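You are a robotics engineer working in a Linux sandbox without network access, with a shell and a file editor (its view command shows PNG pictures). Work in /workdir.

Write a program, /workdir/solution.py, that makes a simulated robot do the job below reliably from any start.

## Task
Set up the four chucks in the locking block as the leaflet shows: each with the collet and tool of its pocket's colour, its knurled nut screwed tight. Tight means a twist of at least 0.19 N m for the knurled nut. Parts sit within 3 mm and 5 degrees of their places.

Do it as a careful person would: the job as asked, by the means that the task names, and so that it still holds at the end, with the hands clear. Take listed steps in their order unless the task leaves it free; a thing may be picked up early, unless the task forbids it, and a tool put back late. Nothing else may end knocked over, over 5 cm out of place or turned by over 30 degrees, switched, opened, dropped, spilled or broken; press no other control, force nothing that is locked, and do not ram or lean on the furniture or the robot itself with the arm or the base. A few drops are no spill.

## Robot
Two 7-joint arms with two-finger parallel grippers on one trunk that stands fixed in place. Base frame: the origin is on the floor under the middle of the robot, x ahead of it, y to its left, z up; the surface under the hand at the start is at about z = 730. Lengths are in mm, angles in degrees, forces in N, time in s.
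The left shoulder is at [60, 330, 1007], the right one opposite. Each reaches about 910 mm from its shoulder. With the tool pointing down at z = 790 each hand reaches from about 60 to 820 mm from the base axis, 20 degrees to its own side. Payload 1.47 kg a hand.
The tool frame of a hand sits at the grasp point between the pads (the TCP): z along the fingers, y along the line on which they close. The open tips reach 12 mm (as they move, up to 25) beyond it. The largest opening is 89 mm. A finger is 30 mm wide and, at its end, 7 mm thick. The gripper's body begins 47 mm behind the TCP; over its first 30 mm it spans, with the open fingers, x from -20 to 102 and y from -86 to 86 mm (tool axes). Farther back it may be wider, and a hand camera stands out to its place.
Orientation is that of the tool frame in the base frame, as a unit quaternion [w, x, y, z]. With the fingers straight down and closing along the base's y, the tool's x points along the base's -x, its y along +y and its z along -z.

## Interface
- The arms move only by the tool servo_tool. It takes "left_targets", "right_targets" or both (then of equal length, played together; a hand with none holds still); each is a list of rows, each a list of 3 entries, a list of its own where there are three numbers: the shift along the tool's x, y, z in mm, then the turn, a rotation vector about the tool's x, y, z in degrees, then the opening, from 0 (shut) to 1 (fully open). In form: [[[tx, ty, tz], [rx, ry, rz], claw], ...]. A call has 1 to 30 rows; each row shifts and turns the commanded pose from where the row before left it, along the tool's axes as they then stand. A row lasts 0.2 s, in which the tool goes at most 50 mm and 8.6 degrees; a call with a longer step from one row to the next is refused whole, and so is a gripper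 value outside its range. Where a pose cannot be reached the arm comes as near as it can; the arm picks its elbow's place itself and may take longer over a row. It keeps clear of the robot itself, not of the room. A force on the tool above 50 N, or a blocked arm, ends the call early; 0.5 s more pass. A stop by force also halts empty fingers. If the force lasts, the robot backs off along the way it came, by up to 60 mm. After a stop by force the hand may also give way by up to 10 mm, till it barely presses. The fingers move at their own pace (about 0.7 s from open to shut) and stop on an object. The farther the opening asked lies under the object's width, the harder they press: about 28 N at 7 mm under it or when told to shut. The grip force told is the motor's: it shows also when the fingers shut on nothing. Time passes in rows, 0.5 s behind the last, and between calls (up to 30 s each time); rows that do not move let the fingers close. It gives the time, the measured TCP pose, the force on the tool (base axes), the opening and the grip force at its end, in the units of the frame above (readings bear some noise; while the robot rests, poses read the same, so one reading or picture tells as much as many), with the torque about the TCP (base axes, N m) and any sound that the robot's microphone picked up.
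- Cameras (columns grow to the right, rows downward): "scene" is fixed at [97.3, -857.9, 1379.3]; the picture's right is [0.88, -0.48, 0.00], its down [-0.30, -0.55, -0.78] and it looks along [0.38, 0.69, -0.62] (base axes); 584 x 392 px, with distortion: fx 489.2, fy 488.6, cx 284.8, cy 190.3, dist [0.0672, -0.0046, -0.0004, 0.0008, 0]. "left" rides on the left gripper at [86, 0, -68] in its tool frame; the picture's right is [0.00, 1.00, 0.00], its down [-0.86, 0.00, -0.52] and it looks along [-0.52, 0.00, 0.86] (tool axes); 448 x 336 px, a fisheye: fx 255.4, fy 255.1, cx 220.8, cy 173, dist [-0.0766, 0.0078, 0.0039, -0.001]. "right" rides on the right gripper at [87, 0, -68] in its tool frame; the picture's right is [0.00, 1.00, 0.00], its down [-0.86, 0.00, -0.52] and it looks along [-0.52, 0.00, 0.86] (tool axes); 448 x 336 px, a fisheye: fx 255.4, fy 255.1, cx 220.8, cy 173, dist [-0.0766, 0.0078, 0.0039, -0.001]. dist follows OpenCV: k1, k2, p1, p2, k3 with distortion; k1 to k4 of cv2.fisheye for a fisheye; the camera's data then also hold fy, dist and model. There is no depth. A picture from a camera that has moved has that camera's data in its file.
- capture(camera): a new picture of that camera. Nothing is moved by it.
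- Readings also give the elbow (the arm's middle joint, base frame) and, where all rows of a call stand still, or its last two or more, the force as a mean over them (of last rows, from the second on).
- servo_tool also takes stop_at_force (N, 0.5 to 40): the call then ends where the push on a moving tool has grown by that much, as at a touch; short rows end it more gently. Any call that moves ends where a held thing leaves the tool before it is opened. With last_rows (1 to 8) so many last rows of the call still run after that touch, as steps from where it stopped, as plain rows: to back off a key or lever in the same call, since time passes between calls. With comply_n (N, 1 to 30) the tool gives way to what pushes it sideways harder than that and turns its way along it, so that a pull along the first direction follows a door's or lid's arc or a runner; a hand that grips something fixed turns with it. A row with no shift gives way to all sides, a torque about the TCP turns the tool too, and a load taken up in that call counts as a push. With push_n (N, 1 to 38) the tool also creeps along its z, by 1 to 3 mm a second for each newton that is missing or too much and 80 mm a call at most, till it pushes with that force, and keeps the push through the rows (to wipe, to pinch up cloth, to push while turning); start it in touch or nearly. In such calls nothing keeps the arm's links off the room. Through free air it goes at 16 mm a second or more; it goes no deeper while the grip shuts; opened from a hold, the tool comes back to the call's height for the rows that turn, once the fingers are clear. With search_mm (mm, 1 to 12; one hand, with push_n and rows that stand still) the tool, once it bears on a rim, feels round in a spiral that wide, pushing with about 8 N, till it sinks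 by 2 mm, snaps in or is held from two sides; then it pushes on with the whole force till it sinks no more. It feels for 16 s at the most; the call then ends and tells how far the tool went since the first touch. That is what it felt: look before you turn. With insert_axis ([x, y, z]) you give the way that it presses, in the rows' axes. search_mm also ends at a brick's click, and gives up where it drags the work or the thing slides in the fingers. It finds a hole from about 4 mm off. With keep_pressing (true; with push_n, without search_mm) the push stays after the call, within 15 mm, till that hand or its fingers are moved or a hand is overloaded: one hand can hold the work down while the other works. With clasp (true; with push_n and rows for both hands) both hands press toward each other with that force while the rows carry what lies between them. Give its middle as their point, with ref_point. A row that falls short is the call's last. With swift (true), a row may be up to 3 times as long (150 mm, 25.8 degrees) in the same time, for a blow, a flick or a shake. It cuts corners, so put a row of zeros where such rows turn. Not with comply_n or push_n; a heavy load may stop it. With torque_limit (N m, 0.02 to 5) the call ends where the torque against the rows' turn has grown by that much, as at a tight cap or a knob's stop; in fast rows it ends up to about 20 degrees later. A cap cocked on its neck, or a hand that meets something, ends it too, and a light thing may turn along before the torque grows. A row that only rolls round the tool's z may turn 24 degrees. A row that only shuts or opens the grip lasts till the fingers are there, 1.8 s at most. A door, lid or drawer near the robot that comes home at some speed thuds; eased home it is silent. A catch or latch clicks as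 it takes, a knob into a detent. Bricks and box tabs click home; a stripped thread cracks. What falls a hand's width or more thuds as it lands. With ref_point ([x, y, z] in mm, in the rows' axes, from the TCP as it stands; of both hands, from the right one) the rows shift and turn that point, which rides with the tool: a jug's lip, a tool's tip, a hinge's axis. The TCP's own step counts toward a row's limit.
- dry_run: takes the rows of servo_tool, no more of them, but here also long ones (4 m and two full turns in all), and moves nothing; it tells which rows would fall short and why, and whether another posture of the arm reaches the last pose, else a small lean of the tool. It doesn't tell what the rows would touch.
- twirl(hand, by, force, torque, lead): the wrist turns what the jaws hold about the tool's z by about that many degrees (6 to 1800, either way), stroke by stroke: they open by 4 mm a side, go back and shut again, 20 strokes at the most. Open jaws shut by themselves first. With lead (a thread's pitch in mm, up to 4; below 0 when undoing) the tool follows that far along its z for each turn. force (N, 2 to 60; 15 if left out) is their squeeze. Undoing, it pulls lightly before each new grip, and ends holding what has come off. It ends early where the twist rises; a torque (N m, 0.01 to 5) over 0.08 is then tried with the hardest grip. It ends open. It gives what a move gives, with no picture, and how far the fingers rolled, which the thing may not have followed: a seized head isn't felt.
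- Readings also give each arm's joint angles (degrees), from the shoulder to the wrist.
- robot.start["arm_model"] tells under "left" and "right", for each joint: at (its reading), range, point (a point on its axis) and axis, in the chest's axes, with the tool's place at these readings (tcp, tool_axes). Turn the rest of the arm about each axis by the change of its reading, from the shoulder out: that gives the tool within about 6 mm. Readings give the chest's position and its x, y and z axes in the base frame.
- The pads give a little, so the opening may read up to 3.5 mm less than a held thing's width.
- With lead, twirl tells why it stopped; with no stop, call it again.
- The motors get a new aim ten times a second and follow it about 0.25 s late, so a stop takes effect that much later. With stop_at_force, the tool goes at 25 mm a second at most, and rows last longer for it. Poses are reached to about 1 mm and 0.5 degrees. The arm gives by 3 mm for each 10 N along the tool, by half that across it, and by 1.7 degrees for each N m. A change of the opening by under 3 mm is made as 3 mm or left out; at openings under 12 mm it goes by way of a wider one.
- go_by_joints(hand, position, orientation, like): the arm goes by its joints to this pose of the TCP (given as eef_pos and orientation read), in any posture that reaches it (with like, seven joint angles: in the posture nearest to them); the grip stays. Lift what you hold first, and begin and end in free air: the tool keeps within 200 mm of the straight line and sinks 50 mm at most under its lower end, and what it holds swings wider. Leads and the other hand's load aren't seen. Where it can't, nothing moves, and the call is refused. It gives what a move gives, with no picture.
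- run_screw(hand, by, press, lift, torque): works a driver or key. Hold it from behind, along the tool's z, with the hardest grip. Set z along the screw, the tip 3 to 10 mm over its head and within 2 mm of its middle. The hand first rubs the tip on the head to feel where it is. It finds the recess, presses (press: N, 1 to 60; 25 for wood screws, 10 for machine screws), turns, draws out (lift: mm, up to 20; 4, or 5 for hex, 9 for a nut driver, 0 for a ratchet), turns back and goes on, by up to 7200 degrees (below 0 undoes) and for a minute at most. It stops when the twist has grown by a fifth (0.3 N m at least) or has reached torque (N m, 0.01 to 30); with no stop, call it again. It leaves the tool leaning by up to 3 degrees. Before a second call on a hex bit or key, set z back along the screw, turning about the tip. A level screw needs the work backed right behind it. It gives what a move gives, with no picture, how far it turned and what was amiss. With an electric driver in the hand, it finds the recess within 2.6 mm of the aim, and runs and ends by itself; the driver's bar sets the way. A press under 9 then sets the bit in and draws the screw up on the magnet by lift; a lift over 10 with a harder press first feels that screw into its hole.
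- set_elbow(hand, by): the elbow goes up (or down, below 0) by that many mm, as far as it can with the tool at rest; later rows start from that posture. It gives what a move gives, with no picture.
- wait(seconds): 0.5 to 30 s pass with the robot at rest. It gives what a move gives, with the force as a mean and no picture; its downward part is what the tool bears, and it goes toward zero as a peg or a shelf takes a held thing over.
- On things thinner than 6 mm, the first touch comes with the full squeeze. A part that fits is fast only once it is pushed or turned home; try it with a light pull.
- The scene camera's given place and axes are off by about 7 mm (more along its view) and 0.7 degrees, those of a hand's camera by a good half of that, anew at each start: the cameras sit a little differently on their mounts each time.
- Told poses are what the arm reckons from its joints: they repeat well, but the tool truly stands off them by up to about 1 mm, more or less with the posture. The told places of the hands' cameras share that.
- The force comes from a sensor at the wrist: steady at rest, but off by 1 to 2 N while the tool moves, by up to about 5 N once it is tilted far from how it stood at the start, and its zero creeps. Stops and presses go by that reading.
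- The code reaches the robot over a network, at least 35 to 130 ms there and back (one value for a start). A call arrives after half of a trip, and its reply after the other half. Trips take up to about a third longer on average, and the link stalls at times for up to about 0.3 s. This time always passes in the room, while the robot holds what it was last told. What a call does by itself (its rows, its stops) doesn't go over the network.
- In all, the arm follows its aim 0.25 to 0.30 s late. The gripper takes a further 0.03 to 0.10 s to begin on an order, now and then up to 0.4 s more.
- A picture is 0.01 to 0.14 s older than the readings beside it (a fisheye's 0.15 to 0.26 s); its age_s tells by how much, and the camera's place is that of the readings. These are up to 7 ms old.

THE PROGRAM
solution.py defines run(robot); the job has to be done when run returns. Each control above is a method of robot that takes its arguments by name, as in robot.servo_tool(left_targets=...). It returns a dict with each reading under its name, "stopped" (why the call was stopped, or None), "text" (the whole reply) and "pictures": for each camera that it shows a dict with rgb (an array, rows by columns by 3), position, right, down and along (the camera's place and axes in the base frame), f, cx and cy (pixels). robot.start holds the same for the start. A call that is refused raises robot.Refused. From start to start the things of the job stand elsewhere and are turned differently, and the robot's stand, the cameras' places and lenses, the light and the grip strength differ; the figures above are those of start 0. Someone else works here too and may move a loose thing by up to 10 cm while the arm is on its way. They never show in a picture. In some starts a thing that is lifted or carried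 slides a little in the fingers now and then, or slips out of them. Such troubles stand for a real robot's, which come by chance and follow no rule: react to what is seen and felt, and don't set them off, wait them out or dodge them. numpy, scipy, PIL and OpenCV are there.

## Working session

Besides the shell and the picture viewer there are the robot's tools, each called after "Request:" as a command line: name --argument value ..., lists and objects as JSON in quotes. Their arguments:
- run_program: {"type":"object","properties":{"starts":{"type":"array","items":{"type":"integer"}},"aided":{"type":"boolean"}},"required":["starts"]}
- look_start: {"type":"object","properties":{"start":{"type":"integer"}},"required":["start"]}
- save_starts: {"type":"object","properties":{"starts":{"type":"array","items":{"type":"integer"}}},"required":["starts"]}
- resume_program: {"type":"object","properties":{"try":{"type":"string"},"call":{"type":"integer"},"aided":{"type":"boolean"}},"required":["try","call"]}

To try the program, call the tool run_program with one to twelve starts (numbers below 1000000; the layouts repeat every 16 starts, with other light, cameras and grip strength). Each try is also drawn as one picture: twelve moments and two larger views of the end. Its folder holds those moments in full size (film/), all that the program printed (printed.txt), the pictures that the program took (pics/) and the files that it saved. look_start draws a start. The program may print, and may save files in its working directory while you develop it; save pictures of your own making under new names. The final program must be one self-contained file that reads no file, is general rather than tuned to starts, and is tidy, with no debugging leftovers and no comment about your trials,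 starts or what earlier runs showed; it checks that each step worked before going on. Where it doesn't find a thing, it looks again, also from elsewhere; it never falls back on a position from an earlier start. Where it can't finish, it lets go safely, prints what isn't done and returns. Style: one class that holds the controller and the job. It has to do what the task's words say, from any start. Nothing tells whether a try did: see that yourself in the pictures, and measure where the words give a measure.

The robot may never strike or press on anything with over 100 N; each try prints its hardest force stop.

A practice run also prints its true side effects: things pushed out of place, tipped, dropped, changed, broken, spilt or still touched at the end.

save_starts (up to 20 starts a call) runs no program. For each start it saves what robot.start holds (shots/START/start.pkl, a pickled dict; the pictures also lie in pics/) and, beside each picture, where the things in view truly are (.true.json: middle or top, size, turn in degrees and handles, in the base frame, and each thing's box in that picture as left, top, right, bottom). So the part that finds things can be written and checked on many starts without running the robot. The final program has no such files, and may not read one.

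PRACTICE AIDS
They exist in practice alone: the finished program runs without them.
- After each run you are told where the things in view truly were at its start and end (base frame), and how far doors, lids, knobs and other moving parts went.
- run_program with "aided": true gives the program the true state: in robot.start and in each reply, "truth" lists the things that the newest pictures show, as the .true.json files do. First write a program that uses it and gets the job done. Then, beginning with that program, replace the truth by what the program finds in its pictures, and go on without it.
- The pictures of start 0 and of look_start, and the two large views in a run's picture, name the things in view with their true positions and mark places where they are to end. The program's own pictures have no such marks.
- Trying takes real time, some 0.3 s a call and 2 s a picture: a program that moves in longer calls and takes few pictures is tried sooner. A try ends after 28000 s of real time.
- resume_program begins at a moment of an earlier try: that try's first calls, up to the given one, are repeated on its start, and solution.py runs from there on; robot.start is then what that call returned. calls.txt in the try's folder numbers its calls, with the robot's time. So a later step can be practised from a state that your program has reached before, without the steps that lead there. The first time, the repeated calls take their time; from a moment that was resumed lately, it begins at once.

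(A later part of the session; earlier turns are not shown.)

```bash
cd /workdir; cat src/s4_class.py
```

```text
class ChuckSetter:
    """Finds the parts with the hand cameras and puts them together in the leaflet's order."""

    def __init__(self, robot):
        self.robot = robot
        self.state = dict(robot.start)
        self.arms = robot.start['arm_model']
        self.chest = pose(self.state['chest position'])
        self.chest[:3, :3] = np.transpose(self.state['chest axes'])
        self.opening = {hand: min(self.state[hand + '_width'], FULL_OPENING) for hand in SIDES}
        # Each arm reckons its own place a little differently, so each has its own idea of where the site is.
        self.site = {hand: pose((500, 0, 742)) for hand in SIDES}
        self.camera_error = {hand: np.zeros(6) for hand in SIDES}
        self.camera_seat = {hand: inverse(self.told_pose(hand)) @ self.start_view(hand).mount for hand in SIDES}
        self.woods = {hand: [] for hand in SIDES}
        self.leaflet = None
        self.parts = []
        self.stacks = [[] for _ in POCKETS]
        self.tight = [False for _ in POCKETS]
        self.load = None
        self.parked = set()
        self.failures = []
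        self.nudges = []
        self.jolted = False

    def told_pose(self, hand):
        w, x, y, z = self.state[hand + '_orientation']
        return pose(self.state[hand + '_eef_pos'], Rotation.from_quat([x, y, z, w]).as_rotvec(degrees=True))

    def tool(self, hand):
        return inverse(self.site[hand]) @ self.told_pose(hand)

    def width(self, hand):
        return self.state[hand + '_width']

    def joints(self, hand):
        return np.array(self.state[hand + '_joint angles'])

    def start_view(self, hand):
        return make_view(hand, self.robot.start['pictures'][hand], self.robot.start[hand + '_width'])

    # ------------------------------------------------------------------------------------------ the site

    def aim(self, view):
        """Place a view's camera in the site by what is known so far."""
        error, mount = self.camera_error[view.hand], inverse(self.site[view.hand]) @ view.mount
        view.eye, view.tool = mount @ pose(error[:3], error[3:]), mount @ inverse(self.camera_seat[view.hand])
        view.clear = clear_pixels(view, view.tool, 2 if error.any() else 12)
        return view

    def read(self, view):
        """Work out what a view would show without any parts, and what its pixels look like."""
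        view.bare_depth, view.bare_look = fixture_backdrop(self.aim(view), self.leaflet)
        board, woods = view.rgb[(view.bare_look == WOOD) & (view.clear > 0)], self.woods[view.hand]
        if len(board) > 3000:
            woods.append(np.median(board, 0))
        wood = np.median(woods, 0) if woods else np.array([150.0, 132.0, 102.0])
        if len(board) > 3000:
            wood = wood * np.clip(woods[-1].sum() / wood.sum(), 0.88, 1.2)
        view.like, view.sprites = likeness(view, wood), {}
        stage(view, [])
        return view

    def find_block(self, views):
        """Put the site where the row of colour labels and pockets is; False if the views don't show it."""
        xs, ys = np.arange(-300, 500, 3), np.arange(-600, 600, 3)
        plane = grid(xs, ys, [BLOCK_TOP])
        maps = np.zeros((BLACK + 1, len(xs), len(ys)), np.float32)
        for view in map(self.aim, views):
            like = likeness(view, np.percentile(view.rgb[..., 1], 80) * np.array([1.12, 1, 0.8]))
            label = np.where(view.clear, like.argmax(0), UNKNOWN).astype(np.uint8)
            for material, layer in enumerate(maps):
                shown = sample(np.float32(label == material), project(view, plane)).reshape(layer.shape)
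                np.maximum(layer, cv2.GaussianBlur(shown, (0, 0), 1.2), out=layer)
        marks = [(c, -34, y + dy) for c, (_, y) in enumerate(POCKETS) for dy in (-12, 0, 12)]
        marks += [(BLACK, x, y) for x, y in POCKETS]
        fits = []
        for yaw in range(-20, 21, 2):
            score = sum(np.roll(maps[material], -np.rint(carried(turned('z', yaw), (x, y, 0))[:2] / 3).astype(int),
                                (0, 1)) for material, x, y in marks) / len(marks)
            row, column = np.unravel_index(score.argmax(), score.shape)
            fits.append((score.max(), xs[row], ys[column], yaw))
        score, x, y, yaw = max(fits)
        if score > 0.45:
            for hand in {view.hand for view in views}:
                self.site[hand] = self.site[hand] @ pose((x, y, 0), yaw * UP)
        return score > 0.45

    def calibrate(self, hand, views, height_slack):
        """Fit an arm's site and its camera's mount to the fixtures' edges; tells which share of them then fits."""
        contour, first = fixture_contour(), self.site[hand]
        slack = np.array([10, 10, height_slack, 2, 3, 3, 6, 0.5, 0.5, 0.5])

        def apply(values):
            self.site[hand], self.camera_error[hand] = first @ pose(values[:3], values[3] * UP), values[4:]
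            for view in views:
                view.eye = inverse(self.site[hand]) @ view.mount @ pose(values[4:7], values[7:])

        def misses(values):
            apply(values * slack)
            return np.concatenate([edge_misses(view, *found) for view, found in zip(views, edges)] + [values])

        values = np.concatenate([np.zeros(4), self.camera_error[hand]]) / slack
        for reach in (9, 6, 4, 3, 2):
            edges = [matched_edges(view, contour, reach) for view in map(self.aim, views)]
            values = least_squares(misses, values, loss='cauchy', f_scale=reach / 5, max_nfev=8).x
            apply(values * slack)
        shown = sum(np.count_nonzero(sample(view.clear, project(view, contour[:, :3]))) for view in views)
        return np.exp(-misses(values) ** 2).sum() / max(shown, 1)

    def calibrate_afresh(self, hand, views):
        """Calibrate an arm from the likeliest places round the block's rough one; tells whether the edges fit."""
        rough, shifts, yaws = self.site[hand], np.arange(-36, 37, 6), np.arange(-12, 13, 1.5)
        frames = np.array([pose((x, y, 0), yaw * UP) for x, y, yaw in grid(shifts, shifts, yaws)])
        self.camera_error[hand] = np.zeros(6)
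        votes = sum(contour_votes(view, frames) for view in map(self.aim, views))
        for lift, frame in product((0, -10, 10), frames[np.argsort(-votes)[:8]]):
            self.site[hand], self.camera_error[hand] = rough @ raised(frame, lift), np.zeros(6)
            if self.calibrate(hand, views, 10.0) > 0.55:
                return True
        self.site[hand], self.camera_error[hand] = rough, np.zeros(6)
        return False

    def find_leaflet(self, views):
        """Find the leaning leaflet, which stands in the hands' way behind the board."""
        yaws = np.arange(-20, 21, 2.5)
        places = grid(np.arange(130, 300, 6), np.arange(-240, 241, 12), [TABLE_TOP])
        face = grid([0], np.linspace(-0.49, 0.49, 15) * LEAFLET.width, (8, 25, 60, 120))
        frames = np.array([turned('z', yaw) @ turned('y', LEAFLET.lean) for yaw in yaws])
        points = np.float32(carried(frames, face) + places[:, None, None])
        score = 0
        for view in views:
            paper = np.maximum(view.like[WHITE], view.like[FLANK]) > view.like[TABLE]
            vote = np.where(paper, 1, -3 * (view.like[TABLE] > 50)) * (view.bare_look == TABLE) * view.clear
            score += sample(np.float32(vote), project(view, points)).sum(2)
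        place, yaw = np.unravel_index(score.argmax(), score.shape)
        self.leaflet = pose(places[place]) @ frames[yaw]

    # ------------------------------------------------------------------------------------------ the parts

    def missing(self):
        """The kinds of part of which fewer are known than the job needs."""
        known = [part.model for part in self.parts]
        return [model for model in OUTLINES if known.count(model) < (4 if model[1] is None else 1)]

    def others(self, part):
        return [other for other in self.parts if other is not part]

    def detect(self, views, rivals=()):
        """Add the missing parts that the views show: the plainest first, those whose edges don't fit last."""
        count, rivals, unsure = None, list(rivals), []
        while self.missing() and count != len(self.parts):
            count = len(self.parts)
            for view in views:
                stage(view, self.parts)
            material = {model: BLACK if model[1] is None else model[1] for model in self.missing()}
            found = seeds(sorted(set(material.values())), views)
            rivals += [fit_at(model, seed, best_views(views, seed, 5))
                       for model in material for seed in found[material[model]] if self.could_be_at(seed)]
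            while rivals := self.ranked(rivals, views):
                guess = rivals.pop(0)
                near = best_views(views, patch_of(guess), 6)
                part, share = settle(guess, near, self.final_seats(guess), 30 if guess.model[1] is None else 8)
                score, sight = support(part, near)
                self.log('found', part, share, score, sight)
                part.sure = share > SURE_SHARE
                if part.sure:
                    self.adopt(part, views)
                elif score > 0.5 * sight:
                    unsure.append((share, part))
        for _, part in sorted(unsure, key=lambda pair: -pair[0]):
            self.adopt(part, views)

    def could_be_at(self, point):
        """Whether a point lies before or beside the leaflet, whose pictures show parts too."""
        behind, across, _ = carried(inverse(self.leaflet), point)
        return behind < -8 or abs(across) > LEAFLET.width / 2 + 30

    def ranked(self, rivals, views):
        """Those of some guesses at missing parts that the views' colours speak for, the strongest first."""
        rivals = [part for part in rivals if part.model in self.missing()]
        supports = [support(part, best_views(views, patch_of(part), 8)) for part in rivals]
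        order = np.argsort([-score for score, _ in supports])
        return [rivals[k] for k in order if supports[k][0] > 0.25 * supports[k][1]]

    def adopt(self, part, views):
        if part.model in self.missing() and self.could_be_at(patch_of(part)):
            if not any(coincide(part, other) for other in self.parts):
                self.parts.append(with_slots(part, best_views(views, patch_of(part), 6)))
                for view in views:
                    stage(view, self.parts)

    def review(self, views, point=None):
        """Drop the loose parts that new views speak against or that lie round a point, and find them anew."""
        doubtful = []
        for part in [part for part in self.parts if not part.seated]:
            near = best_views(views, patch_of(part), 4)
            for view in near:
                stage(view, self.others(part))
            score, sight = support(part, near)
            if point is not None and np.linalg.norm(patch_of(part) - point) < 70:
                doubtful.append(part)
            elif len(near) > 1 and sight > 60 and score < 0.12 * sight:
                if polish(part, near, (1, 1, 1, 1, 1, 1), reaches=(3, 2))[1] < PRESENT_SHARE:
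                    doubtful.append(part)
        self.parts = [part for part in self.parts if not any(part is other for other in doubtful)]
        self.detect(views, doubtful)

    def confirm(self, part, views):
        """Bring a standing part's pose up to date with new views; False if they don't show it so."""
        for view in views:
            stage(view, self.others(part))
        fit, share = settle(part, views, self.final_seats(part))
        score, sight = support(fit, views)
        self.log('seen', fit, share, score, sight)
        if score <= 0.15 * sight or share < 0.45 or not is_standing(fit):
            return False
        vars(part).update(vars(with_slots(fit, views)), sure=True)
        return True
```

```bash
cd /workdir; cat src/s6_job.py
```

```text
    # ------------------------------------------------------------------------------------------ planning

    def reach_costs(self, hand, ground, goals, rise=110):
        """For many tool poses: what it costs the arm to be there and to rise from there, infinite if it can't."""
        joints, reached = self.postures(hand, goals)
        reached &= self.arm_room(hand, ground, joints)[1] > 0
        if reached.any():
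            reached[reached] = self.postures(hand, raised(goals[reached], rise), joints[reached])[1]
        return np.where(reached, strain(joints), np.inf)

    def taking_costs(self, ground, grasps, width):
        """For many grasps: what it costs to have the hand there, and the opening to come with."""
        askew, cost = np.abs(grasps[:, 2, 1]), grasp_costs(ground, grasps, width)
        if np.isinf(cost).all():
            return cost, None
        roomy = hand_room(ground, grasps, (width + 20,)) > 2
        crowded = room_over(ground.wide, grasps, finger_points(round(width + 9))) < 4
        return cost + 4 * ~roomy + 4 * crowded + 20 * askew + 12 * (1 + grasps[:, 2, 2]), width + np.where(roomy, 20, 9)

    def misgivings(self, hand, grasps):
        """For many grasps: a cost for being like one that has failed."""
        cost = np.zeros(len(grasps))
        for failed in self.failures:
            near = np.linalg.norm((grasps - failed.grasp)[:, :3, 3], axis=1) < 30
            cost += near * (12 * (turn_angles(grasps, failed.grasp) < 35) + 4 * (hand == failed.hand))
        return cost

    def pointing_down(self, point, hands, rise):
        """The best of some hands, and its pose, to point straight down at a point and to rise from there."""
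        goals, ground = pose(point) @ turns_about_z() @ turned('y', 180), self.ground()
        costs = {hand: self.reach_costs(hand, ground, goals, rise) + self.misgivings(hand, goals)
                 + 5 * (hand in self.parked) + turn_angles(goals, self.tool(hand)) / 60 for hand in hands}
        hand = min(costs, key=lambda hand: costs[hand].min())
        return hand, goals[costs[hand].argmin()]

    def plan(self, part, seats, most_slant=105):
        """The best way to take a part to one of some seats, or None."""
        ground, reach, best = terrain(self.leaflet, self.others(part)), {}, Record(cost=np.inf)
        turns, apart = grasp_turns(part), np.subtract.outer(np.arange(24), np.arange(24))

        def reaching(key, goals):
            if key not in reach:
                reach[key] = self.reach_costs(key[0], ground, goals)
            return reach[key]

        for grip in grips(part.model):
            base = grip.cost + grip.droop * np.hypot(*part.pose[:2, 2])
            if base >= best.cost or abs(grip.slant) > most_slant or not seats:
                continue
            grasps = part.pose @ turns @ grip.frame
            taking, openings = self.taking_costs(ground, grasps, grip.width)
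            for hand, (k, seat) in product(SIDES, enumerate(seats)) if np.isfinite(taking).any() else ():
                cost = base + taking + reaching((hand, grip.slant), grasps) + self.misgivings(hand, grasps)
                cost += 3 * (hand in self.parked)
                if cost.min() + seat.cost >= best.cost:
                    continue
                places = seat.pose @ turns @ grip.frame
                giving = letting_go(ground, grip.width, seat, places)[0]
                if np.isfinite(giving).any():
                    cost = cost[:, None] + giving + reaching((hand, grip.slant, k), places)
                    cost += np.where(apart % 12 * seat.keyed, np.inf, np.abs((apart + 12) % 24 - 12) / 8)
                    i, j = np.unravel_index(cost.argmin(), cost.shape)
                    if cost[i, j] < best.cost:
                        best = Record(cost=cost[i, j], hand=hand, part=part, seat=seat, grip=grip, grasp=grasps[i],
                                      opening=openings[i])
        return best if np.isfinite(best.cost) else None

    def placing(self, seats):
        """The best of some seats for the held part as it now lies in the fingers, with its pose there, or None."""
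        load, ground, best = self.load, self.ground(), Record(cost=np.inf)
        for seat in seats:
            goals = seat.pose @ turns_about_z()[::12 if seat.keyed else 1]
            places = goals @ inverse(load.hold)
            cost, drop = letting_go(ground, load.grip.width, seat, places, slack=3.0)
            cost += self.reach_costs(load.hand, ground, places) + turn_angles(places, self.tool(load.hand)) / 120
            if cost.min() < best.cost:
                best = Record(cost=cost.min(), seat=seat, goal=goals[cost.argmin()], drop=drop[cost.argmin()])
        return best if np.isfinite(best.cost) else None

    def final_seats(self, part):
        """The places in the block that are ready for a part."""
        kind, colour = part.model
        return [Record(pose=pose((x, y, KINDS[kind].seat)), pocket=k, final=True, keyed=kind == 'chuck',
                       drop=KINDS[kind].drop, cost=0.0)
                for k, (x, y) in enumerate(POCKETS)
                if len(self.stacks[k]) == list(KINDS).index(kind) and colour in (None, k)]

    def free_spots(self, part):
        """Open places on the board, apart from where a part is."""
        height = terrain(self.leaflet, self.others(part)).far
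        return [spot for spot in grid((-100, -135), (80, 0, -80, -160, -240, -320), [0])
                if height[map_cells(spot)] < 1 and np.linalg.norm((spot - patch_of(part))[:2]) > 30]

    def standing_seats(self, part):
        """Free places where a part can be stood upright, to be taken anew."""
        kind, height = part.model[0], terrain(self.leaflet, self.others(part)).wide
        holes = {'chuck': [(x, y, STAND_TOP - 48.4, STAND_TOP) for x, y in STAND_HOLES]
                 + [(x, y, KINDS['chuck'].seat + 5, BLOCK_TOP + 5) for x, y in POCKETS],
                 'tool': [(*RACK_HOLES[part.model[1] or 0], 0, RACK[4])]}
        if kind not in holes:
            return [spare_seat(pose(spot)) for spot in self.free_spots(part)]
        return [spare_seat(pose(hole[:3]), 18.0 * (kind == 'chuck')) for hole in np.array(holes[kind], float)
                if height[map_cells(hole)] <= hole[3] + 1 and np.linalg.norm(hole[:3] - part.pose[:3, 3]) > 20]

    def lying_seats(self, part):
        """Open places where a part can be laid on its side; with its top toward the robot it is easiest to take."""
        radius, middle = width_of(part.model) / 2, UP * length_of(part.model) / 2
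        return [spare_seat(pose(spot + radius * UP, yaw * UP) @ turned('y', 90) @ pose(-middle), 10.0, cost)
                for spot in self.free_spots(part)[::-2] for yaw, cost in ((180, 0), (90, 8), (270, 8), (0, 16))]

    def inverted_seats(self, part):
        """Open places for a short part that stands on its head and has no room to be turned over where it is."""
        if part.pose[2, 2] > -0.7 or part.model[0] not in ('nut', 'collet') or patch_of(part)[0] < -90:
            return []
        return [spare_seat(pose(spot + length_of(part.model) * UP, (0, 180, 0))) for spot in self.free_spots(part)]

    def plan_for(self, part):
        """The best next move for a part: to its seat or to a spare place, or that of a part in its way."""
        finals = self.final_seats(part)
        direct = self.plan(part, finals, {'chuck': 60, 'nut': 15}.get(part.model[0], 105))
        if direct and (direct.cost < 45 or part.model[0] == 'tool'):
            return direct
        spares = self.standing_seats(part)
        while move := self.plan(part, spares):
            kept, part.pose = part.pose, move.seat.pose
            onward = self.plan(part, finals, 15)
            part.pose = kept
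            if onward:
                return direct if direct and direct.cost < move.cost + 15 else move
            spares = [seat for seat in spares if seat is not move.seat]
        if direct is None and not is_standing(part):
            direct = self.plan(part, self.lying_seats(part), 150) or self.plan(part, self.inverted_seats(part), 180)
        return direct or self.plan_clearing(part)

    def plan_clearing(self, part):
        """A move that takes a loose neighbour out of the way of a part, or None."""
        for other in sorted(self.others(part), key=lambda other: np.linalg.norm(patch_of(other) - patch_of(part))):
            if not other.seated and np.linalg.norm(patch_of(other) - patch_of(part)) < 90:
                spares = [seat for seat in self.standing_seats(other)
                          if np.linalg.norm(seat.pose[:3, 3] - patch_of(part)) > 100]
                if move := self.plan(other, spares):
                    return move
        return None

    def can_take(self, ground, part):
        """Whether a hand has room to grasp a part, and gets there."""
        frames, free = part.pose @ grasp_turns(part), []
        for grip in grips(part.model):
            if abs(grip.slant) <= 120:
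                grasps = frames @ grip.frame
                free += list(grasps[np.isfinite(grasp_costs(ground, grasps, grip.width))])
        free = np.array(free[::len(free) // 40 + 1])
        return len(free) > 0 and any(self.reach_costs(hand, ground, free).min() < 40 for hand in SIDES)

    def course_cost(self, ground, part, course):
        """A cost for how far a part must go on a course till it can be taken, and for going back on earlier nudges."""
        needed = next((shift @ course.ahead for shift in course.shifts
                       if self.can_take(ground, moved(part, pose(shift) @ part.pose))), 120)
        undone = sum(np.linalg.norm(spot - patch_of(part)) < 50 and ahead @ course.ahead < -0.5
                     for spot, ahead in self.nudges)
        return (needed - course.openness) / 2 + 20 * undone

    def plan_nudge(self, part):
        """The best stroke that moves a part which can't be taken as it lies, or None."""
        ground, best = terrain(self.leaflet, self.others(part)), Record(cost=np.inf)
        for course in ways_out(ground, part):
            found = list((rolling_strokes if course.rolls else pushing_strokes)(ground, part, course))
            base = self.course_cost(ground, part, course) if found else None
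            for hand in SIDES if found else ():
                cost, firsts, lasts = map(np.array, zip(*[(each.cost, each.grasp, each.last) for each in found]))
                cost += (self.reach_costs(hand, ground, firsts) + self.reach_costs(hand, ground, lasts)) / 4
                cost += base + self.misgivings(hand, firsts) / 6 + 3 * (hand in self.parked)
                if cost.min() < best.cost:
                    best = Record(**vars(found[cost.argmin()]), hand=hand, course=course)
                    best.cost = cost.min()
        return best if np.isfinite(best.cost) else None

    # ------------------------------------------------------------------------------------------ taking

    def roll(self, stroke):
        """Press the fingertips on a part and roll it under them, but not out from under them."""
        hand, first, ahead = stroke.hand, stroke.grasp, stroke.course.ahead
        self.lower(hand, pose(-6 * ahead) @ first, 3.0, 0.8)
        start = self.tool(hand)
        overlap = stroke.overlap + (first - start)[:3, 3] @ ahead
        length = min(1.6 * max(overlap - 0.7, 1.6), stroke.course.way)
        shifts = np.linspace(-16, length + 4, 30).clip(0, length)
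        self.follow(hand, [pose(shift * ahead) @ start for shift in shifts], push_n=6.0)

    def nudge(self, part):
        """Roll or push a part a little way with the shut fingertips."""
        stroke = self.plan_nudge(part)
        if stroke is None:
            raise RuntimeError('no hand can get at the %s' % name_of(part))
        hand, first = stroke.hand, stroke.grasp
        self.failures.append(stroke)
        self.nudges.append((patch_of(part), stroke.course.ahead))
        above = max(25 - hand_room(self.ground(), first[None], (0,))[0], 30)
        self.set_fingers(hand, 0.0)
        self.travel(hand, raised(first, above + 40))
        self.line_up(hand, raised(first, above), 0.8)
        touched = self.lower(hand, first, 5.0, 3.0)
        if stroke.course.rolls:
            self.roll(stroke)
        elif not touched:
            self.line_up(hand, first, 1.5)
            self.lower(hand, stroke.last, 8.0, 2.0)
            self.lower(hand, pose(-3 * stroke.course.ahead) @ self.tool(hand))
        self.log('nudge', part, hand, stroke.cost, stroke.course.rolls, touched, first[:3, 3], first[:3, 0], stroke.course.ahead, (stroke.last - first)[:3, 3], (self.tool(hand) - first)[:3, 3])
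        self.require_free(self.glide(hand, raised(self.tool(hand), above + 40), 10.0))

    def track(self, part, hand):
        """Put a part's pose right by a look from where the hand is, and give the change; raises if it isn't there."""
        view = self.read(self.snap(hand))
        stage(view, self.others(part))
        slack = np.array((1, 1, 0.1, 0, 0, 1) if is_standing(part) else (1, 1, 0.5, 1, 1, 1))
        near, far = polish(part, [view], slack, reaches=(2, 2)), polish(part, [view], 2 * slack, reaches=(6, 4, 3, 2))
        fit, share = far if far[1] > near[1] + 0.12 else near
        score, sight = support(fit, [view])
        self.log('track', part, fit, share, score, sight)
        if share < PRESENT_SHARE and score <= 0.5 * sight:
            raise RuntimeError('the %s is no longer where it was' % name_of(part))
        change, part.pose = fit.pose @ inverse(part.pose), fit.pose
        return change

    def take(self, move):
        """Pick a part up, and check that it is in the fingers."""
        hand, part, grasp = move.hand, move.part, move.grasp
        width, ground = move.grip.width, self.ground()
        above = max(18 - hand_room(ground, grasp[None], (move.opening,))[0], 20)
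        self.set_fingers(hand, move.opening)
        self.travel(hand, raised(grasp, max(above, top_of(part) + 40 - grasp[2, 3])))
        grasp = self.track(part, hand) @ grasp
        self.line_up(hand, raised(grasp, self.tool(hand)[2, 3] - grasp[2, 3]), 0.8)
        touched = self.lower(hand, grasp, 4.0, 5.0)
        grasp = self.track(part, hand) @ grasp
        if touched and self.tool(hand)[2, 3] > grasp[2, 3] + 3:
            raise RuntimeError('the fingers met something over the %s' % name_of(part))
        if not touched:
            self.line_up(hand, grasp, 0.8)
            if width < 15 and not is_standing(part):
                self.lower(hand, raised(grasp, -3), 2.5, 0.5)
        self.set_fingers(hand, 0.0)
        self.log('shut', part)
        if not narrowest(width) < self.width(hand) < width + 3:
            self.set_fingers(hand, move.opening)
            raise RuntimeError('the fingers did not close on the %s' % name_of(part))
        self.load = Record(hand=hand, part=part, grip=move.grip, hold=squared(inverse(self.tool(hand)) @ part.pose))
        rise = 12 - room_over(self.ground().wide, part.pose[None], skin_of(part.model, 4.0))[0]
< truncated lines 251-295 >
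...s = matched_edges(view, contour[shown & near], 3)
        shift = least_squares(lambda shift: np.append(edge_misses(view, points + (*shift, 0), *edges), shift),
                              np.zeros(2), loss='cauchy', f_scale=0.6).x
        return np.append(shift, 0)

    def hover(self, seats):
        """Carry the held part over the best of some seats; gives the placing, put right by a look from there."""
        load = self.load
        for _ in range(3):
            place = self.placing(seats)
            if place is None:
                raise RuntimeError('the hand cannot place the %s as it holds it' % name_of(load.part))
            place.above = 12 - room_over(self.ground().wide, place.goal[None], skin_of(load.part.model, 4.0))[0]
            self.travel(load.hand, raised(place.goal, place.above) @ inverse(load.hold))
            view, slid = self.check_load()
            if not slid:
                shift = self.seat_shift(place.seat, view)
                self.log('shift', load.part, shift)
                place.goal = pose(shift) @ place.goal
                return place
        raise RuntimeError('the %s keeps sliding in the fingers' % name_of(load.part))

    def insert(self, place):
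        """Lower the held part into its seat, trying round about where it catches; gives how far short it stays."""
        load = self.load
        hand, kind = load.hand, KINDS[load.part.model[0]]

        def tool_at(goal, height):
            return raised(goal, height) @ inverse(load.hold)

        def shortfall():
            return (self.tool(hand) @ load.hold - place.goal)[2, 3]

        mouth = kind.mouth if place.seat.final else place.above - 9
        self.line_up(hand, tool_at(place.goal, place.above), 0.8)
        if self.lower(hand, tool_at(place.goal, mouth), kind.push, 4.0):
            if place.seat.keyed or shortfall() > mouth + 20:
                return shortfall()
            mouth = shortfall() + 3
        across = unit(self.tool(hand)[:3, 1] * (1, 1, 0))
        tries = TURNED_TRIES if place.seat.keyed else SHIFTED_TRIES
        for x, y, turn in tries if place.seat.final or mouth > 15 else tries[:1]:
            goal = pose(x * np.cross(across, -UP) + y * across) @ place.goal @ turned('z', turn)
            if shortfall() < mouth - 1:
                self.require_free(self.glide(hand, raised(self.tool(hand), mouth - shortfall())))
            self.line_up(hand, tool_at(goal, mouth))
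            self.lower(hand, tool_at(goal, place.drop or -3), kind.push, 1.5)
            self.call('wait', seconds=0.5)
            self.log('down', load.part, (x, y, turn), shortfall())
            if shortfall() > self.leeway(place, kind.home) and not (x or y or turn) and self.check_load()[1]:
                break
            if shortfall() < self.leeway(place, kind.home) or not self.holds_load():
                break
        return shortfall()

    @staticmethod
    def leeway(place, limit):
        """How far short of a seat a part may stay."""
        if place.seat.final:
            return max(limit, place.drop + 2)
        return max(min(limit, place.above - 20), place.drop + 5)

    def put(self, seats):
        """Bring the held part to one of some seats and let it go there; gives that seat."""
        hand, part = self.load.hand, self.load.part
        for _ in range(2):
            place = self.hover(seats)
            short = self.insert(place)
            askew = angle_between((self.tool(hand) @ self.load.hold)[:3, 2], place.goal[:3, 2])
            if short < self.leeway(place, KINDS[part.model[0]].caught) and askew < 12 and self.holds_load():
                self.let_go()
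                part.pose = place.goal
                return place.seat
            self.require_free(self.glide(hand, raised(self.tool(hand), max(place.above - short, 15)), 10.0))
            self.check_load()
        raise RuntimeError('the %s does not go into its place' % name_of(part))

    def let_go(self):
        load, self.load = self.load, None
        load.part.pose = self.tool(load.hand) @ load.hold
        self.set_fingers(load.hand, load.grip.width + 9)

    def withdraw(self, hand):
        """Raise a hand till it is clear of all under it."""
        rise = 15 - hand_room(self.ground(), self.tool(hand)[None], (0, self.width(hand)))[0]
        if rise > 0:
            self.require_free(self.glide(hand, raised(self.tool(hand), max(rise, 30)), 10.0))

    def sits_right(self, part, hand):
        """Whether a look from where the hand is shows a part at the place and height where it should be."""
        view = self.read(self.snap(hand))
        stage(view, self.others(part))
        fit, share = polish(part, [view], (0.4, 0.4, 3, 1, 1, 1), reaches=(6, 4, 3, 2))
        score, sight = support(fit, [view])
        self.log('check', part, fit, share, score, sight)
        return part_gap(fit, part) < 3.2 and share > PRESENT_SHARE and sight > 50 and score > 0.05 * sight

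    def feels_right(self, part):
        """Whether a touch finds a part's top at the height where it should be, after a jiggle if it hangs on an edge."""
        hand, goal = self.poise(carried(part.pose, UP * length_of(part.model)), SIDES, 40)
        height = self.feel_down(hand, goal)
        for radius in (2.0, 3.5):
            if 2.2 < height < 9:
                rounds = [pose(point) @ goal for point in circle((height - 1.5) * UP, radius, 12)[:, :3]]
                self.follow(hand, rounds, stop_at_force=15.0)
                height = self.feel_down(hand, goal)
        self.require_free(self.glide(hand, raised(goal, 40)))
        return abs(height) <= 2.2

    def stack_up(self, part, seat):
        part.pose, part.seated = seat.pose, True
        self.stacks[seat.pocket].append(part)

    def tighten(self, pocket):
        """Screw a nut down till its twist is reached, and see that it has gone down."""
        nut = self.stacks[pocket][-1]
        hand, goal = self.pointing_down((*POCKETS[pocket], TWIRL_HEIGHTS[0]), SIDES, 110)
        self.failures.append(Record(hand=hand, grasp=goal))
        self.set_fingers(hand, width_of(nut.model) + 16)
        self.travel(hand, raised(goal, 80))
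        shift = pose(self.seat_shift(Record(final=True, pocket=pocket), self.read(self.snap(hand))))
        goal = shift @ goal
        self.line_up(hand, raised(goal, 80), 0.8)
        if self.lower(hand, goal, 5.0, 5.0):
            raise RuntimeError('the fingers met something over the nut')
        for height in TWIRL_HEIGHTS:
            self.line_up(hand, raised(goal, height - goal[2, 3]) @ turned('z', turn_between(goal, self.tool(hand))[2]))
            reply = self.call('twirl', hand=hand, by=360 * (height - TWIRL_FLOOR) / THREAD_LEAD, force=20,
                              torque=NUT_TWIST, lead=THREAD_LEAD)
            self.log('twirl', nut, reply['stopped'], reply.get('fingers rolled'), self.tool(hand)[2, 3])
            self.opening[hand] = self.width(hand)
            if reply['stopped']:
                break
        nut.pose = shift @ pose((*POCKETS[pocket], KINDS['nut'].seat - NUT_TRAVEL))
        self.withdraw(hand)
        self.tight[pocket] = self.sits_right(nut, hand) and 'rose to the torque' in str(reply['stopped'])

    # ------------------------------------------------------------------------------------------ the job

    def feel_for_tools(self):
        """Feel whether a missing tool stands in its collet."""
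        for part in [new_part(model, np.zeros(3), UP) for model in self.missing()]:
            for seat in self.final_seats(part):
                if part.model[0] == 'tool' and self.feels_right(moved(part, seat.pose)):
                    self.parts.append(part)
                    self.stack_up(part, seat)

    def search(self, point=None):
        """Look for the missing parts: round a point where one was lost, in the collets, then over the whole table."""
        views = []
        if point is not None:
            views = self.close_views(np.append(point[:2], 50), 4)
            self.review(views)
        self.feel_for_tools()
        for turn, hand in product((0, 90, -90), sorted(SIDES, key=lambda hand: hand in self.parked)):
            if self.missing():
                views += [self.read(view) for view in self.table_views(hand, turn)]
                self.review(views)

    def inspect(self, part):
        """A part as it is seen from close by: the same with its pose put right, one found there anew, or None."""
        point = patch_of(part)
        views = self.close_views(point, 2, target=part)
        if is_standing(part) and self.confirm(part, views):
            return part
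        for count in (4, 6):
            views = self.close_views(point, count, views, part)
            self.review(views, point)
            near = [other for other in self.parts if other.model == part.model and other.sure and not other.seated
                    and np.linalg.norm(patch_of(other) - point) < 25]
            if near or part.model in self.missing():
                break
        return near[0] if near else None

    def advance(self, part):
        """Make one move that brings a part nearer to its seat."""
        part = self.inspect(part)
        if part is None:
            return
        for seat in self.final_seats(part):
            home = moved(part, seat.pose)
            if part_gap(part, home) < 2.2 and (not KINDS[part.model[0]].felt or self.feels_right(home)):
                return self.stack_up(part, seat)
        tried = sum(np.linalg.norm(failed.grasp[:3, 3] - patch_of(part)) < 50 for failed in self.failures)
        move = self.plan_for(part)
        if move is None or (tried % 4 == 3 and self.plan_nudge(part)):
            return self.nudge(part)
        self.log('plan', move.part, move)
        self.failures.append(move)
        self.take(move)
        self.draw_in(move.hand)
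        seat = self.put(self.final_seats(move.part) if move.seat.final else [move.seat])
        self.withdraw(move.hand)
        felt = KINDS[move.part.model[0]].felt
        if not seat.final or (self.feels_right(move.part) if felt else self.sits_right(move.part, move.hand)):
            self.failures.pop()
            if seat.final:
                self.stack_up(move.part, seat)

    def stand_aside(self):
        self.put(self.standing_seats(self.load.part))

    def carry_aside(self):
        """Bring the held part, however it lies in the fingers, over a free spot of the board."""
        hand = self.load.hand
        for spot in self.free_spots(self.load.part):
            goal = pose(spot + 120 * UP - (self.tool(hand) @ self.load.hold)[:3, 3]) @ self.tool(hand)
            if self.overhead(hand, raised(goal, -100), -np.inf):
                return self.travel(hand, goal)

    def put_aside(self):
        """Free the hand of its load: stand it in a spare place, or else lower it till it touches and let it go."""
        for way in (self.stand_aside, self.carry_aside):
            if self.load and self.holds_load():
                self.succeeds(way)
        if self.load and self.holds_load():
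            self.lower(self.load.hand, raised(self.tool(self.load.hand), -300), 5.0, 5.0)
            self.let_go()

    def recover(self):
        """After a move that failed: get the hands free and clear, and look for what has left them."""
        lost = self.load
        self.put_aside()
        self.load, point = None, lost and self.tool(lost.hand)[:3, 3]
        for hand in SIDES:
            self.withdraw(hand)
        if lost:
            self.parts = self.others(lost.part)
        if self.jolted and self.leaflet is not None:
            for hand in SIDES:
                self.calibrate(hand, self.site_views(hand), 0.01)
            self.jolted = False
        if lost:
            self.search(point)

    def succeeds(self, step, *arguments):
        """Take a step; if it fails, say why and give False."""
        try:
            step(*arguments)
        except (RuntimeError, ValueError, LookupError, cv2.error, self.robot.Refused) as trouble:
            print('Trouble:', trouble)
            return False
        return True

    def attempt(self, step, *arguments):
        """Take a step, and recover from what goes wrong in it; tells whether nothing did."""
        if self.succeeds(step, *arguments):
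            return True
        if not self.succeeds(self.recover):
            self.succeeds(self.recover)
        return False

    def urgency(self, part, troubles):
        """A key to sort by: first what gave no trouble, lies close to the block, stands upright, is near the hand.

        Tools go in from the far end of the block, so that none is carried over another.
        """
        patch = patch_of(part)
        return (sum(np.linalg.norm(patch - spot) < 25 for spot in troubles),
                is_standing(part) or abs(patch[0]) > 90 or abs(patch[1]) > 200, not is_standing(part),
                part.model[0] == 'tool' and part.model[1], self.nearer_hand(patch) in self.parked)

    def fit_all(self, kind):
        """Seat the four parts of one kind."""
        troubles, sought = [], []
        for _ in range(36):
            if self.missing() and sought.count(self.missing()) < 2:
                sought.append(self.missing())
                self.attempt(self.search)
            ready = [part for part in self.parts
                     if part.model[0] == kind and not part.seated and self.final_seats(part)]
            if not ready:
                return
            part = min(ready, key=lambda part: self.urgency(part, troubles))
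            spot = patch_of(part)
            if not self.attempt(self.advance, part):
                troubles.append(spot)

    def tighten_all(self):
        for _, pocket in product(range(3), range(len(POCKETS))):
            if len(self.stacks[pocket]) == len(KINDS) and not self.tight[pocket]:
                self.attempt(self.tighten, pocket)

    def report(self):
        """Print what isn't done."""
        for colour, stack, tight in zip(COLOURS, self.stacks, self.tight):
            if len(stack) < len(KINDS):
                print('Not done: the %s pocket lacks its %s.' % (colour, ', '.join(list(KINDS)[len(stack):])))
            elif not tight:
                print('Not done: the nut in the %s pocket is not known to be tight.' % colour)
        if all(self.tight):
            print('All four chucks are set up and their nuts are tight.')

    def run(self):
        """Do the whole job, and end with both hands clear of it."""
        if self.attempt(self.survey):
            for kind in KINDS:
                self.checkpoint(kind)
                self.fit_all(kind)
            self.checkpoint('tighten')
            self.tighten_all()
        for hand in SIDES:
            if hand not in self.parked:
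                self.attempt(self.park, hand)
        self.report()


def run(robot):
    ChuckSetter(robot).run()
```

```bash
cd /workdir; cat src/s0_head.py src/s1_geom.py
```

```text
"""Set up four collet chucks in the locking block: chucks, collets, tools, then nuts.

Lengths are in mm and angles in degrees. A pose is a 4 x 4 matrix. Unless said otherwise it is given in
the site frame, whose origin lies on the board under the middle of the block, with y along the block.
A part's own frame has its origin at the end that goes in first, z along its axis and, for a chuck,
x through the two slots of its flange.
"""
from functools import lru_cache
from itertools import product
from types import SimpleNamespace as Record

import cv2
import numpy as np
from scipy import ndimage
from scipy.optimize import least_squares
from scipy.spatial.transform import Rotation

cv2.setNumThreads(1)

SIDES = {'left': 1, 'right': -1}
FULL_OPENING = 88.8
UP = np.array([0.0, 0.0, 1.0])

RED, YELLOW, GREEN, BLUE, BLACK, STEEL, TABLE, WOOD, WHITE, GREY, FLANK, UNKNOWN = range(12)
COLOURS = ('red', 'yellow', 'green', 'blue')

# The fixtures on the board: x range, y range, top, and what the top and the sides look like.
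TABLE_TOP, BLOCK_TOP, STAND_TOP = -12.0, 54.0, 51.5
BOARD = (-190, 130, -400, 400, 0.0, WOOD, WOOD)
BLOCK = (-40, 40, -155, 155, BLOCK_TOP, GREY, FLANK)
STAND = (-84, 69, 211, 364, STAND_TOP, WHITE, FLANK)
STRIP = (-163, -127, 137, 353, 7.5, WHITE, FLANK)
RACK = (24, 56, -371, -189, 24.0, WHITE, FLANK)
POCKETS = [(0.0, 112.5 - 75 * k) for k in range(4)]
RACK_HOLES = [(40.0, y) for y in (-305, -355, -255, -205)]
STAND_HOLES = list(product((-50.0, 35.0), (245.0, 330.0)))
STRIP_HOLES = [(-145.0, 155.0 + 60 * k) for k in range(4)]
KEYS = [(x - 3.8, x + 3.8, y - 7.3, y + 7.3, BLOCK_TOP + 5, BLACK, BLACK)
        for x in (-21.3, 21.3) for _, y in POCKETS]
CLAMPS = [(x - 13, x + 13, y - 13, y + 13, 10.0, BLACK, BLACK) for x in (-34, 34) for y in (-150, 150)]
FIXTURES = [BOARD, BLOCK, STAND, STRIP, RACK] + KEYS + CLAMPS
TABLE_EDGES = ((-240, -630), (500, 630))
# A part that is carried high keeps this far from the table's near edge, so that it stays on the table if it falls.
EDGE_BERTH = 125
LEAFLET = Record(width=420.0, length=304.0, lean=30.0)

# Outlines of the parts, round from the lower end: radius, height, and the look from there to the next.
OUTLINES = {
    ('chuck', None): ((0, 0, STEEL), (8.5, 0, STEEL), (16.2, 48.4, BLACK), (22.8, 48.6, BLACK), (22.9, 64.2, BLACK),
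                      (16.1, 64.7, STEEL), (15.2, 92.5, STEEL), (12.8, 92.5, UNKNOWN), (9.8, 69, UNKNOWN),
                      (0, 69, UNKNOWN)),
    ('nut', None): ((16.5, 0, BLACK), (19.5, 0, BLACK), (20.7, 1.5, BLACK), (21, 17.1, BLACK), (18.2, 22.4, BLACK),
                    (10.3, 22.4, BLACK), (11.8, 18.5, BLACK), (15.5, 12, BLACK), (16.5, 0, BLACK)),
    **{('collet', c): ((r, 0, STEEL), (9, 0, STEEL), (12.3, 22.8, c), (12.5, 30.2, c), (9.9, 30.2, c), (9.9, 34.4, c),
                       (r + 0.25, 33.8, UNKNOWN), (r, 0, UNKNOWN)) for c, r in enumerate((3, 4, 5, 6))},
    **{('tool', c): ((0, 0, STEEL), (r, 0, STEEL), (r, 36, c), (r, 52, STEEL), (r, end - point, STEEL), (0, end, STEEL))
       for c, r, end, point in ((RED, 3, 92, 2), (YELLOW, 4, 94, 1), (BLUE, 6, 82, 6))},
    ('tool', GREEN): ((0, 0, STEEL), (5, 0, STEEL), (5, 36, GREEN), (5, 52, BLACK), (5, 70, BLACK), (2, 71, BLACK),
                      (2, 78, BLACK), (0, 78, BLACK)),
}
SLOT_HALF_WIDTH, SLOT_FLOOR = 8.2, ((16.2, 48.4, BLACK), (16.1, 64.7, BLACK))

# How each material shows in a picture: the middle and the spread of its tints (see tints).
TINTS = (
    (RED, (-0.6, 0.63, -0.14), (0.35, 0.2, 0.08)), (YELLOW, (-0.35, 0.1, 0.6), (0.33, 0.045, 0.2)),
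    (GREEN, (-0.62, -0.55, 0.2), (0.33, 0.17, 0.09)), (BLUE, (-0.6, -0.3, -0.63), (0.33, 0.1, 0.11)),
    (BLACK, (-1.4, -0.01, -0.06), (0.33, 0.03, 0.06)), (BLACK, (-1.3, -0.06, -0.17), (0.33, 0.025, 0.04)),
    (BLACK, (-0.92, -0.095, -0.235), (0.25, 0.022, 0.025)),
    (STEEL, (-0.5, -0.01, -0.03), (0.18, 0.025, 0.04)), (STEEL, (-0.45, -0.057, -0.136), (0.27, 0.025, 0.04)),
    (STEEL, (-0.25, -0.1, -0.21), (0.36, 0.022, 0.03)), (STEEL, (-0.6, -0.17, -0.28), (0.28, 0.045, 0.05)),
    (TABLE, (-0.43, -0.28, -0.39), (0.12, 0.028, 0.025)), (TABLE, (-0.75, -0.24, -0.34), (0.2, 0.04, 0.04)),
    (WOOD, (-0.03, 0.0, 0.0), (0.14, 0.012, 0.025)), (WOOD, (-0.5, 0.012, 0.02), (0.22, 0.018, 0.03)),
    (WHITE, (0.2, -0.08, -0.176), (0.14, 0.014, 0.02)), (GREY, (0.1, -0.1, -0.227), (0.17, 0.014, 0.02)),
    (FLANK, (-0.45, -0.026, -0.073), (0.2, 0.022, 0.04)),
)
SHADES = np.array([-0.6, -0.35, -0.6, -0.6, -1.3, -0.6, -0.45, -0.1, 0.1, 0.0, -0.45, -0.45])
FULL_EVIDENCE = 25
# The shares of a part's contour that must have an edge on them for it to be still there, and to be newly found.
PRESENT_SHARE, SURE_SHARE = 0.28, 0.36
# Each part is sought by its most telling patch: the patch's height along the part's axis.
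PATCH_HEIGHT = {'chuck': 56.0, 'collet': 29.0, 'tool': 44.0, 'nut': 11.0}
# For each kind, in the leaflet's order: how far it may swing in the fingers, the height of its lower end once seated,
# the push that it gets, and, counted from the seat, where a try begins, where it is home, where it can no longer
# fall out, and where it may be let go; last, whether its seat is checked by a touch, as a look may miss a cocked one.
KINDS = {
    'chuck': Record(swing=96, seat=6.0, push=10.0, mouth=9.0, home=2.5, caught=9.0, drop=0.0, felt=False),
    'collet': Record(swing=24, seat=76.0, push=4.0, mouth=16.0, home=13.0, caught=13.0, drop=12.0, felt=True),
    'tool': Record(swing=16, seat=76.0, push=4.0, mouth=36.5, home=22.0, caught=22.0, drop=8.0, felt=True),
    'nut': Record(swing=24, seat=93.0, push=5.0, mouth=8.0, home=2.5, caught=2.5, drop=0.5, felt=False),
}
# Where each kind may be held: the stretch for the pads, the heights to aim at, how far the fingertips reach past the
# aim, the height about which it then swings, a cost, and a further cost for a part that lies and would swing there.
HANDLES = {
    'chuck': (Record(zone=(66, 92), aims=(80, 85), depths=(3, 6, 11), pivot=82, cost=0, droop=80),
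              Record(zone=(49, 64), aims=(56,), depths=(11, 16), pivot=56, cost=5, droop=0),
              Record(zone=(40, 48), aims=(29, 31, 33, 35, 37, 39), depths=(3, 6, 11), pivot=44, cost=60, droop=0)),
    'collet': (Record(zone=(24, 30), aims=(28.5, 32, 25, 21), depths=(3, 6, 11), pivot=27, cost=0, droop=0),),
    'tool': (Record(zone=(46, 70), aims=(62,), depths=(3, 6, 11), pivot=66, cost=0, droop=0),
             Record(zone=(2, 36), aims=(38, 16), depths=(3, 6, 11), pivot=27, cost=25, droop=0)),
    'nut': (Record(zone=(3, 17), aims=(14, 11), depths=(3, 6, 11), pivot=12, cost=0, droop=0),),
}
# Where a part that catches is tried next: shifts toward and across the camera, and a turn about its axis.
SHIFTED_TRIES = [(x, y, 0) for x, y in ((0, 0), (-1.5, 0), (1.5, 0), (0, 1.4), (0, -1.4), (-3, 0), (3, 0), (-1.7, 1.5),
                                        (1.7, -1.5), (-1.7, -1.5), (1.7, 1.5), (-4.5, 0), (4.5, 0))]
TURNED_TRIES = [(0, 0, turn) for turn in (0, 3, -3, 6, -6, 9, -9)]
THREAD_LEAD, NUT_TRAVEL, NUT_TWIST = 1.5, 5.0, 0.3
# The tool's height as each spell of turning begins, and the lowest at which the palm stays over the tools' tips.
TWIRL_HEIGHTS, TWIRL_FLOOR = (130, 127, 127, 127, 127, 127), 125
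# The gripper's body, its camera and the wrist, as boxes in the tool frame.
BODY_BOXES = [((-20, -55, -80), (20, 55, -47)), ((66, -23, -95), (106, 23, -50)), ((-39, -60, -150), (39, 60, -77)),
              ((30, -14, -165), (98, 14, -92)), ((-46, -46, -290), (46, 46, -150))]
MAP_CORNER, MAP_SHAPE, MAP_CELL = np.array([-420, -760]), (500, 760), 2.0


# ---------------------------------------------------------------------------------------------- geometry

def unit(v):
    v = np.asarray(v, float)
    return v / np.maximum(np.linalg.norm(v, axis=-1, keepdims=True), 1e-9)


def pose(position=(0, 0, 0), turn=(0, 0, 0)):
    """The pose at a position, turned by a rotation vector."""
    frame = np.eye(4)
    frame[:3, :3] = Rotation.from_rotvec(np.array(turn, float), degrees=True).as_matrix()
    frame[:3, 3] = position
    return frame


def turned(axis, angle):
    return pose(turn=angle * np.eye(3)['xyz'.index(axis)])


def pose_along(position, z_axis, x_hint=(1.0, 0.01, 0.02)):
    """The pose at a position with the given z, and x as near to a hint as can be."""
    frame = pose(position)
    y_axis = unit(np.cross(z_axis, x_hint))
    frame[:3, :3] = np.stack([np.cross(y_axis, unit(z_axis)), y_axis, unit(z_axis)], 1)
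    return frame


def inverse(frame):
    return np.linalg.inv(frame)


def carried(frame, points):
    """Points given in a frame (or in each of many), in the frame's parent."""
    if frame.ndim == 2:
        return np.asarray(points) @ frame[:3, :3].T + frame[:3, 3]
    return np.asarray(points) @ frame[:, :3, :3].transpose(0, 2, 1) + frame[:, None, :3, 3]


def turn_between(a, b):
    """The rotation vector, in a's axes, that takes pose a to pose b."""
    return Rotation.from_matrix(a[:3, :3].T @ b[:3, :3]).as_rotvec(degrees=True)


def angle_between(u, v):
    return np.degrees(np.arccos(np.clip(np.sum(unit(u) * unit(v), -1), -1, 1)))


def grid(*axes):
    return np.stack(np.meshgrid(*axes, indexing='ij'), -1).reshape(-1, len(axes)).astype(float)


def box_skin(low, high, spacing):
    """Points on the faces of a box."""
    points = grid(*[np.linspace(a, b, int(np.ceil(abs(b - a) / spacing)) + 1) for a, b in zip(low, high)])
    return points[(np.isclose(points, low) | np.isclose(points, high)).any(1)]


def circle(centre, radius, count):
    """Points on a level circle, and the tangents there."""
    angles = (np.arange(count) + 0.5) * 2 * np.pi / count
    radial = np.stack([np.cos(angles), np.sin(angles), 0 * angles], 1)
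    return np.hstack([np.asarray(centre) + radius * radial, np.cross(UP, radial)])


def line(start, end, count):
    """Points on a line, and the tangents there."""
    start, end = np.array(start, float), np.array(end, float)
    points = start + (np.arange(count)[:, None] + 0.5) / count * (end - start)
    return np.hstack([points, np.tile(unit(end - start), (count, 1))])


def cast_on_part(model, origins, rays, slots=True):
    """How far rays go till they meet a part (all in its own frame), and what they meet."""
    (ox, oy, oz), (dx, dy, dz) = np.broadcast_to(origins, rays.shape).T, rays.T
    dz = np.where(np.abs(dz) < 1e-6, 1e-6, dz)
    depth, look = np.full(len(rays), np.inf), np.full(len(rays), UNKNOWN)
    outline = OUTLINES[model]
    slots = slots and model[0] == 'chuck'
    for (r0, z0, material), (r1, z1, _) in list(zip(outline, outline[1:])) + [SLOT_FLOOR] * slots:
        if z0 == z1:
            t = (z0 - oz) / dz
            radius = np.hypot(ox + t * dx, oy + t * dy)
            hits = [(t, (radius - r0) * (radius - r1) <= 0)]
        else:
            slope = (r1 - r0) / (z1 - z0)
            base, gain = r0 + slope * (oz - z0), slope * dz
            a, b = dx * dx + dy * dy - gain * gain + 1e-12, ox * dx + oy * dy - base * gain
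            square = b * b - a * (ox * ox + oy * oy - base * base)
            root = np.sqrt(np.maximum(square, 0))
            hits = [(t, (square > 0) & ((oz + t * dz - z0) * (oz + t * dz - z1) <= 0))
                    for t in ((-b - root) / a, (root - b) / a)]
        for t, met in hits:
            if slots and max(r0, r1) > 20:
                met &= np.abs(oy + t * dy) > SLOT_HALF_WIDTH
            met &= (t > 0) & (t < depth)
            depth[met], look[met] = t[met], material
    return depth, look


def cast_on_box(box, origin, rays):
    """How far rays go till they meet a fixture, and whether they meet its top."""
    near, far = np.zeros(len(rays), np.float32), np.full(len(rays), np.inf, np.float32)
    for k, span in enumerate((box[0:2], box[2:4], (TABLE_TOP, box[4]))):
        a, b = [np.float32(side - origin[k]) / rays[:, k] for side in span]
        entry = np.minimum(a, b)
        near, far = np.maximum(near, entry), np.minimum(far, np.maximum(a, b))
    return np.where(near < far, near, np.inf), entry >= near


@lru_cache(None)
def length_of(model):
    return max(z for _, z, _ in OUTLINES[model])


def width_of(model, low=-np.inf, high=np.inf):
    """A part's greatest width between two heights."""
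    x, y, z = skin_of(model).T
    return 2 * np.hypot(x, y)[(z >= low) & (z <= high)].max()


def top_of(part):
    return carried(part.pose, skin_of(part.model, 4.0))[:, 2].max()


@lru_cache(None)
def skin_of(model, spacing=2.0):
    """Points all over a part."""
    outline = np.array(OUTLINES[model], float)[:, :2]
    rings = np.vstack([np.linspace(a, b, int(np.linalg.norm(b - a) / spacing) + 2)[:-1]
                       for a, b in zip(outline, outline[1:])])
    return np.vstack([circle(z * UP, r, int(2 * np.pi * r / spacing) + 1)[:, :3] for r, z in rings])


def finger_tip(width):
    """How far the finger tips reach beyond the tool's origin at an opening."""
    return np.sqrt(55 ** 2 - (width / 2 - 9) ** 2) - 29.9


def finger_boxes(width):
    """The fingers' blades, ribs, knuckles and links, as boxes in the tool frame."""
    tip, half = finger_tip(width), width / 2
    boxes = [((-16, half, tip - 42), (16, half + 7, tip)),
             ((-10, half + 7, tip - 42), (10, half + 15, tip - 7)),
             ((-18, max(half - 8, 0), tip - 56), (18, half + 18, tip - 39)),
             ((-9, max(half - 8, 0), -75), (9, half + 33, tip - 54))]
    return [(np.multiply(low, (1, s, 1)), np.multiply(high, (1, s, 1))) for low, high in boxes for s in (1, -1)]


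# ---------------------------------------------------------------------------------------------- pictures

def project(view, points):
    """Pixel places of points in a hand camera's picture."""
    local = (points - view.eye[:3, 3]) @ view.eye[:3, :3]
    radius = np.hypot(local[..., 0], local[..., 1]) + 1e-9
    angle = np.minimum(np.arctan2(radius, local[..., 2]), 1.5)
    f, centre, dist = view.lens
    square = angle * angle
    scale = angle * (1 + square * (dist[0] + square * (dist[1] + square * (dist[2] + square * dist[3])))) / radius
    return local[..., :2] * scale[..., None] * f + centre


@lru_cache(4)
def lens_rays(lens, shape):
    """The direction of each pixel in the camera's own axes."""
    f, centre, dist = lens
    plane = (grid(np.arange(shape[0]), np.arange(shape[1]))[:, ::-1] - centre) / f
    bent = angle = np.linalg.norm(plane, axis=1) + 1e-9
    for _ in range(12):
        angle = bent / np.polyval(list(dist[::-1]) + [1], angle ** 2)
    rays = np.column_stack([plane * (np.sin(angle) / bent)[:, None], np.cos(angle)])
    return rays.reshape(shape + (3,)).astype(np.float32)


def sample(image, pixels, border=0):
    """An image's values at pixel places of any shape."""
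    flat = pixels.reshape(-1, 2).astype(np.float32)
    padded = np.resize(flat, (len(flat) // 256 + 1, 256, 2))
    values = cv2.remap(image, padded, None, cv2.INTER_LINEAR, borderValue=border)
    return values.reshape((-1,) + image.shape[2:])[:len(flat)].reshape(pixels.shape[:-1] + image.shape[2:])


def hull_mask(view, clouds):
    """The pixels that any of some convex clouds of points covers."""
    mask = np.zeros(view.rgb.shape[:2], np.uint8)
    for cloud in clouds:
        cv2.fillConvexPoly(mask, cv2.convexHull(np.round(project(view, cloud)).astype(np.int32)), 1)
    return mask > 0


def matched_edges(view, contour, reach):
    """Those of a contour's points that have an edge within some pixels: the points, the edges, their normals."""
    pixels = project(view, contour[:, :3])
    normals = unit(project(view, contour[:, :3] + 0.1 * contour[:, 3:]) - pixels)[:, ::-1] * (-1, 1)
    steps = np.arange(-reach - 1, reach + 1.01, 0.5)
    profile = sample(view.smooth, pixels[:, None] + steps[:, None] * normals[:, None]).astype(np.float32) / 256
    slope = np.linalg.norm(profile[:, 2:] - profile[:, :-2], axis=2)
    peak, rows = slope[:, 1:-1].argmax(1) + 1, np.arange(len(pixels))
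    before, top, after = slope[rows, peak - 1], slope[rows, peak], slope[rows, peak + 1]
    offset = steps[peak + 1] + 0.25 * np.clip((before - after) / np.minimum(before - 2 * top + after, -1e-6), -2, 2)
    edges = pixels + offset[:, None] * normals
    found = (top >= before) & (top >= after) & (top > 6) & (sample(view.clear, edges) > 0)
    return contour[found, :3], edges[found], normals[found]


def edge_misses(view, points, edges, normals):
    return np.sum((project(view, points) - edges) * normals, 1)
```

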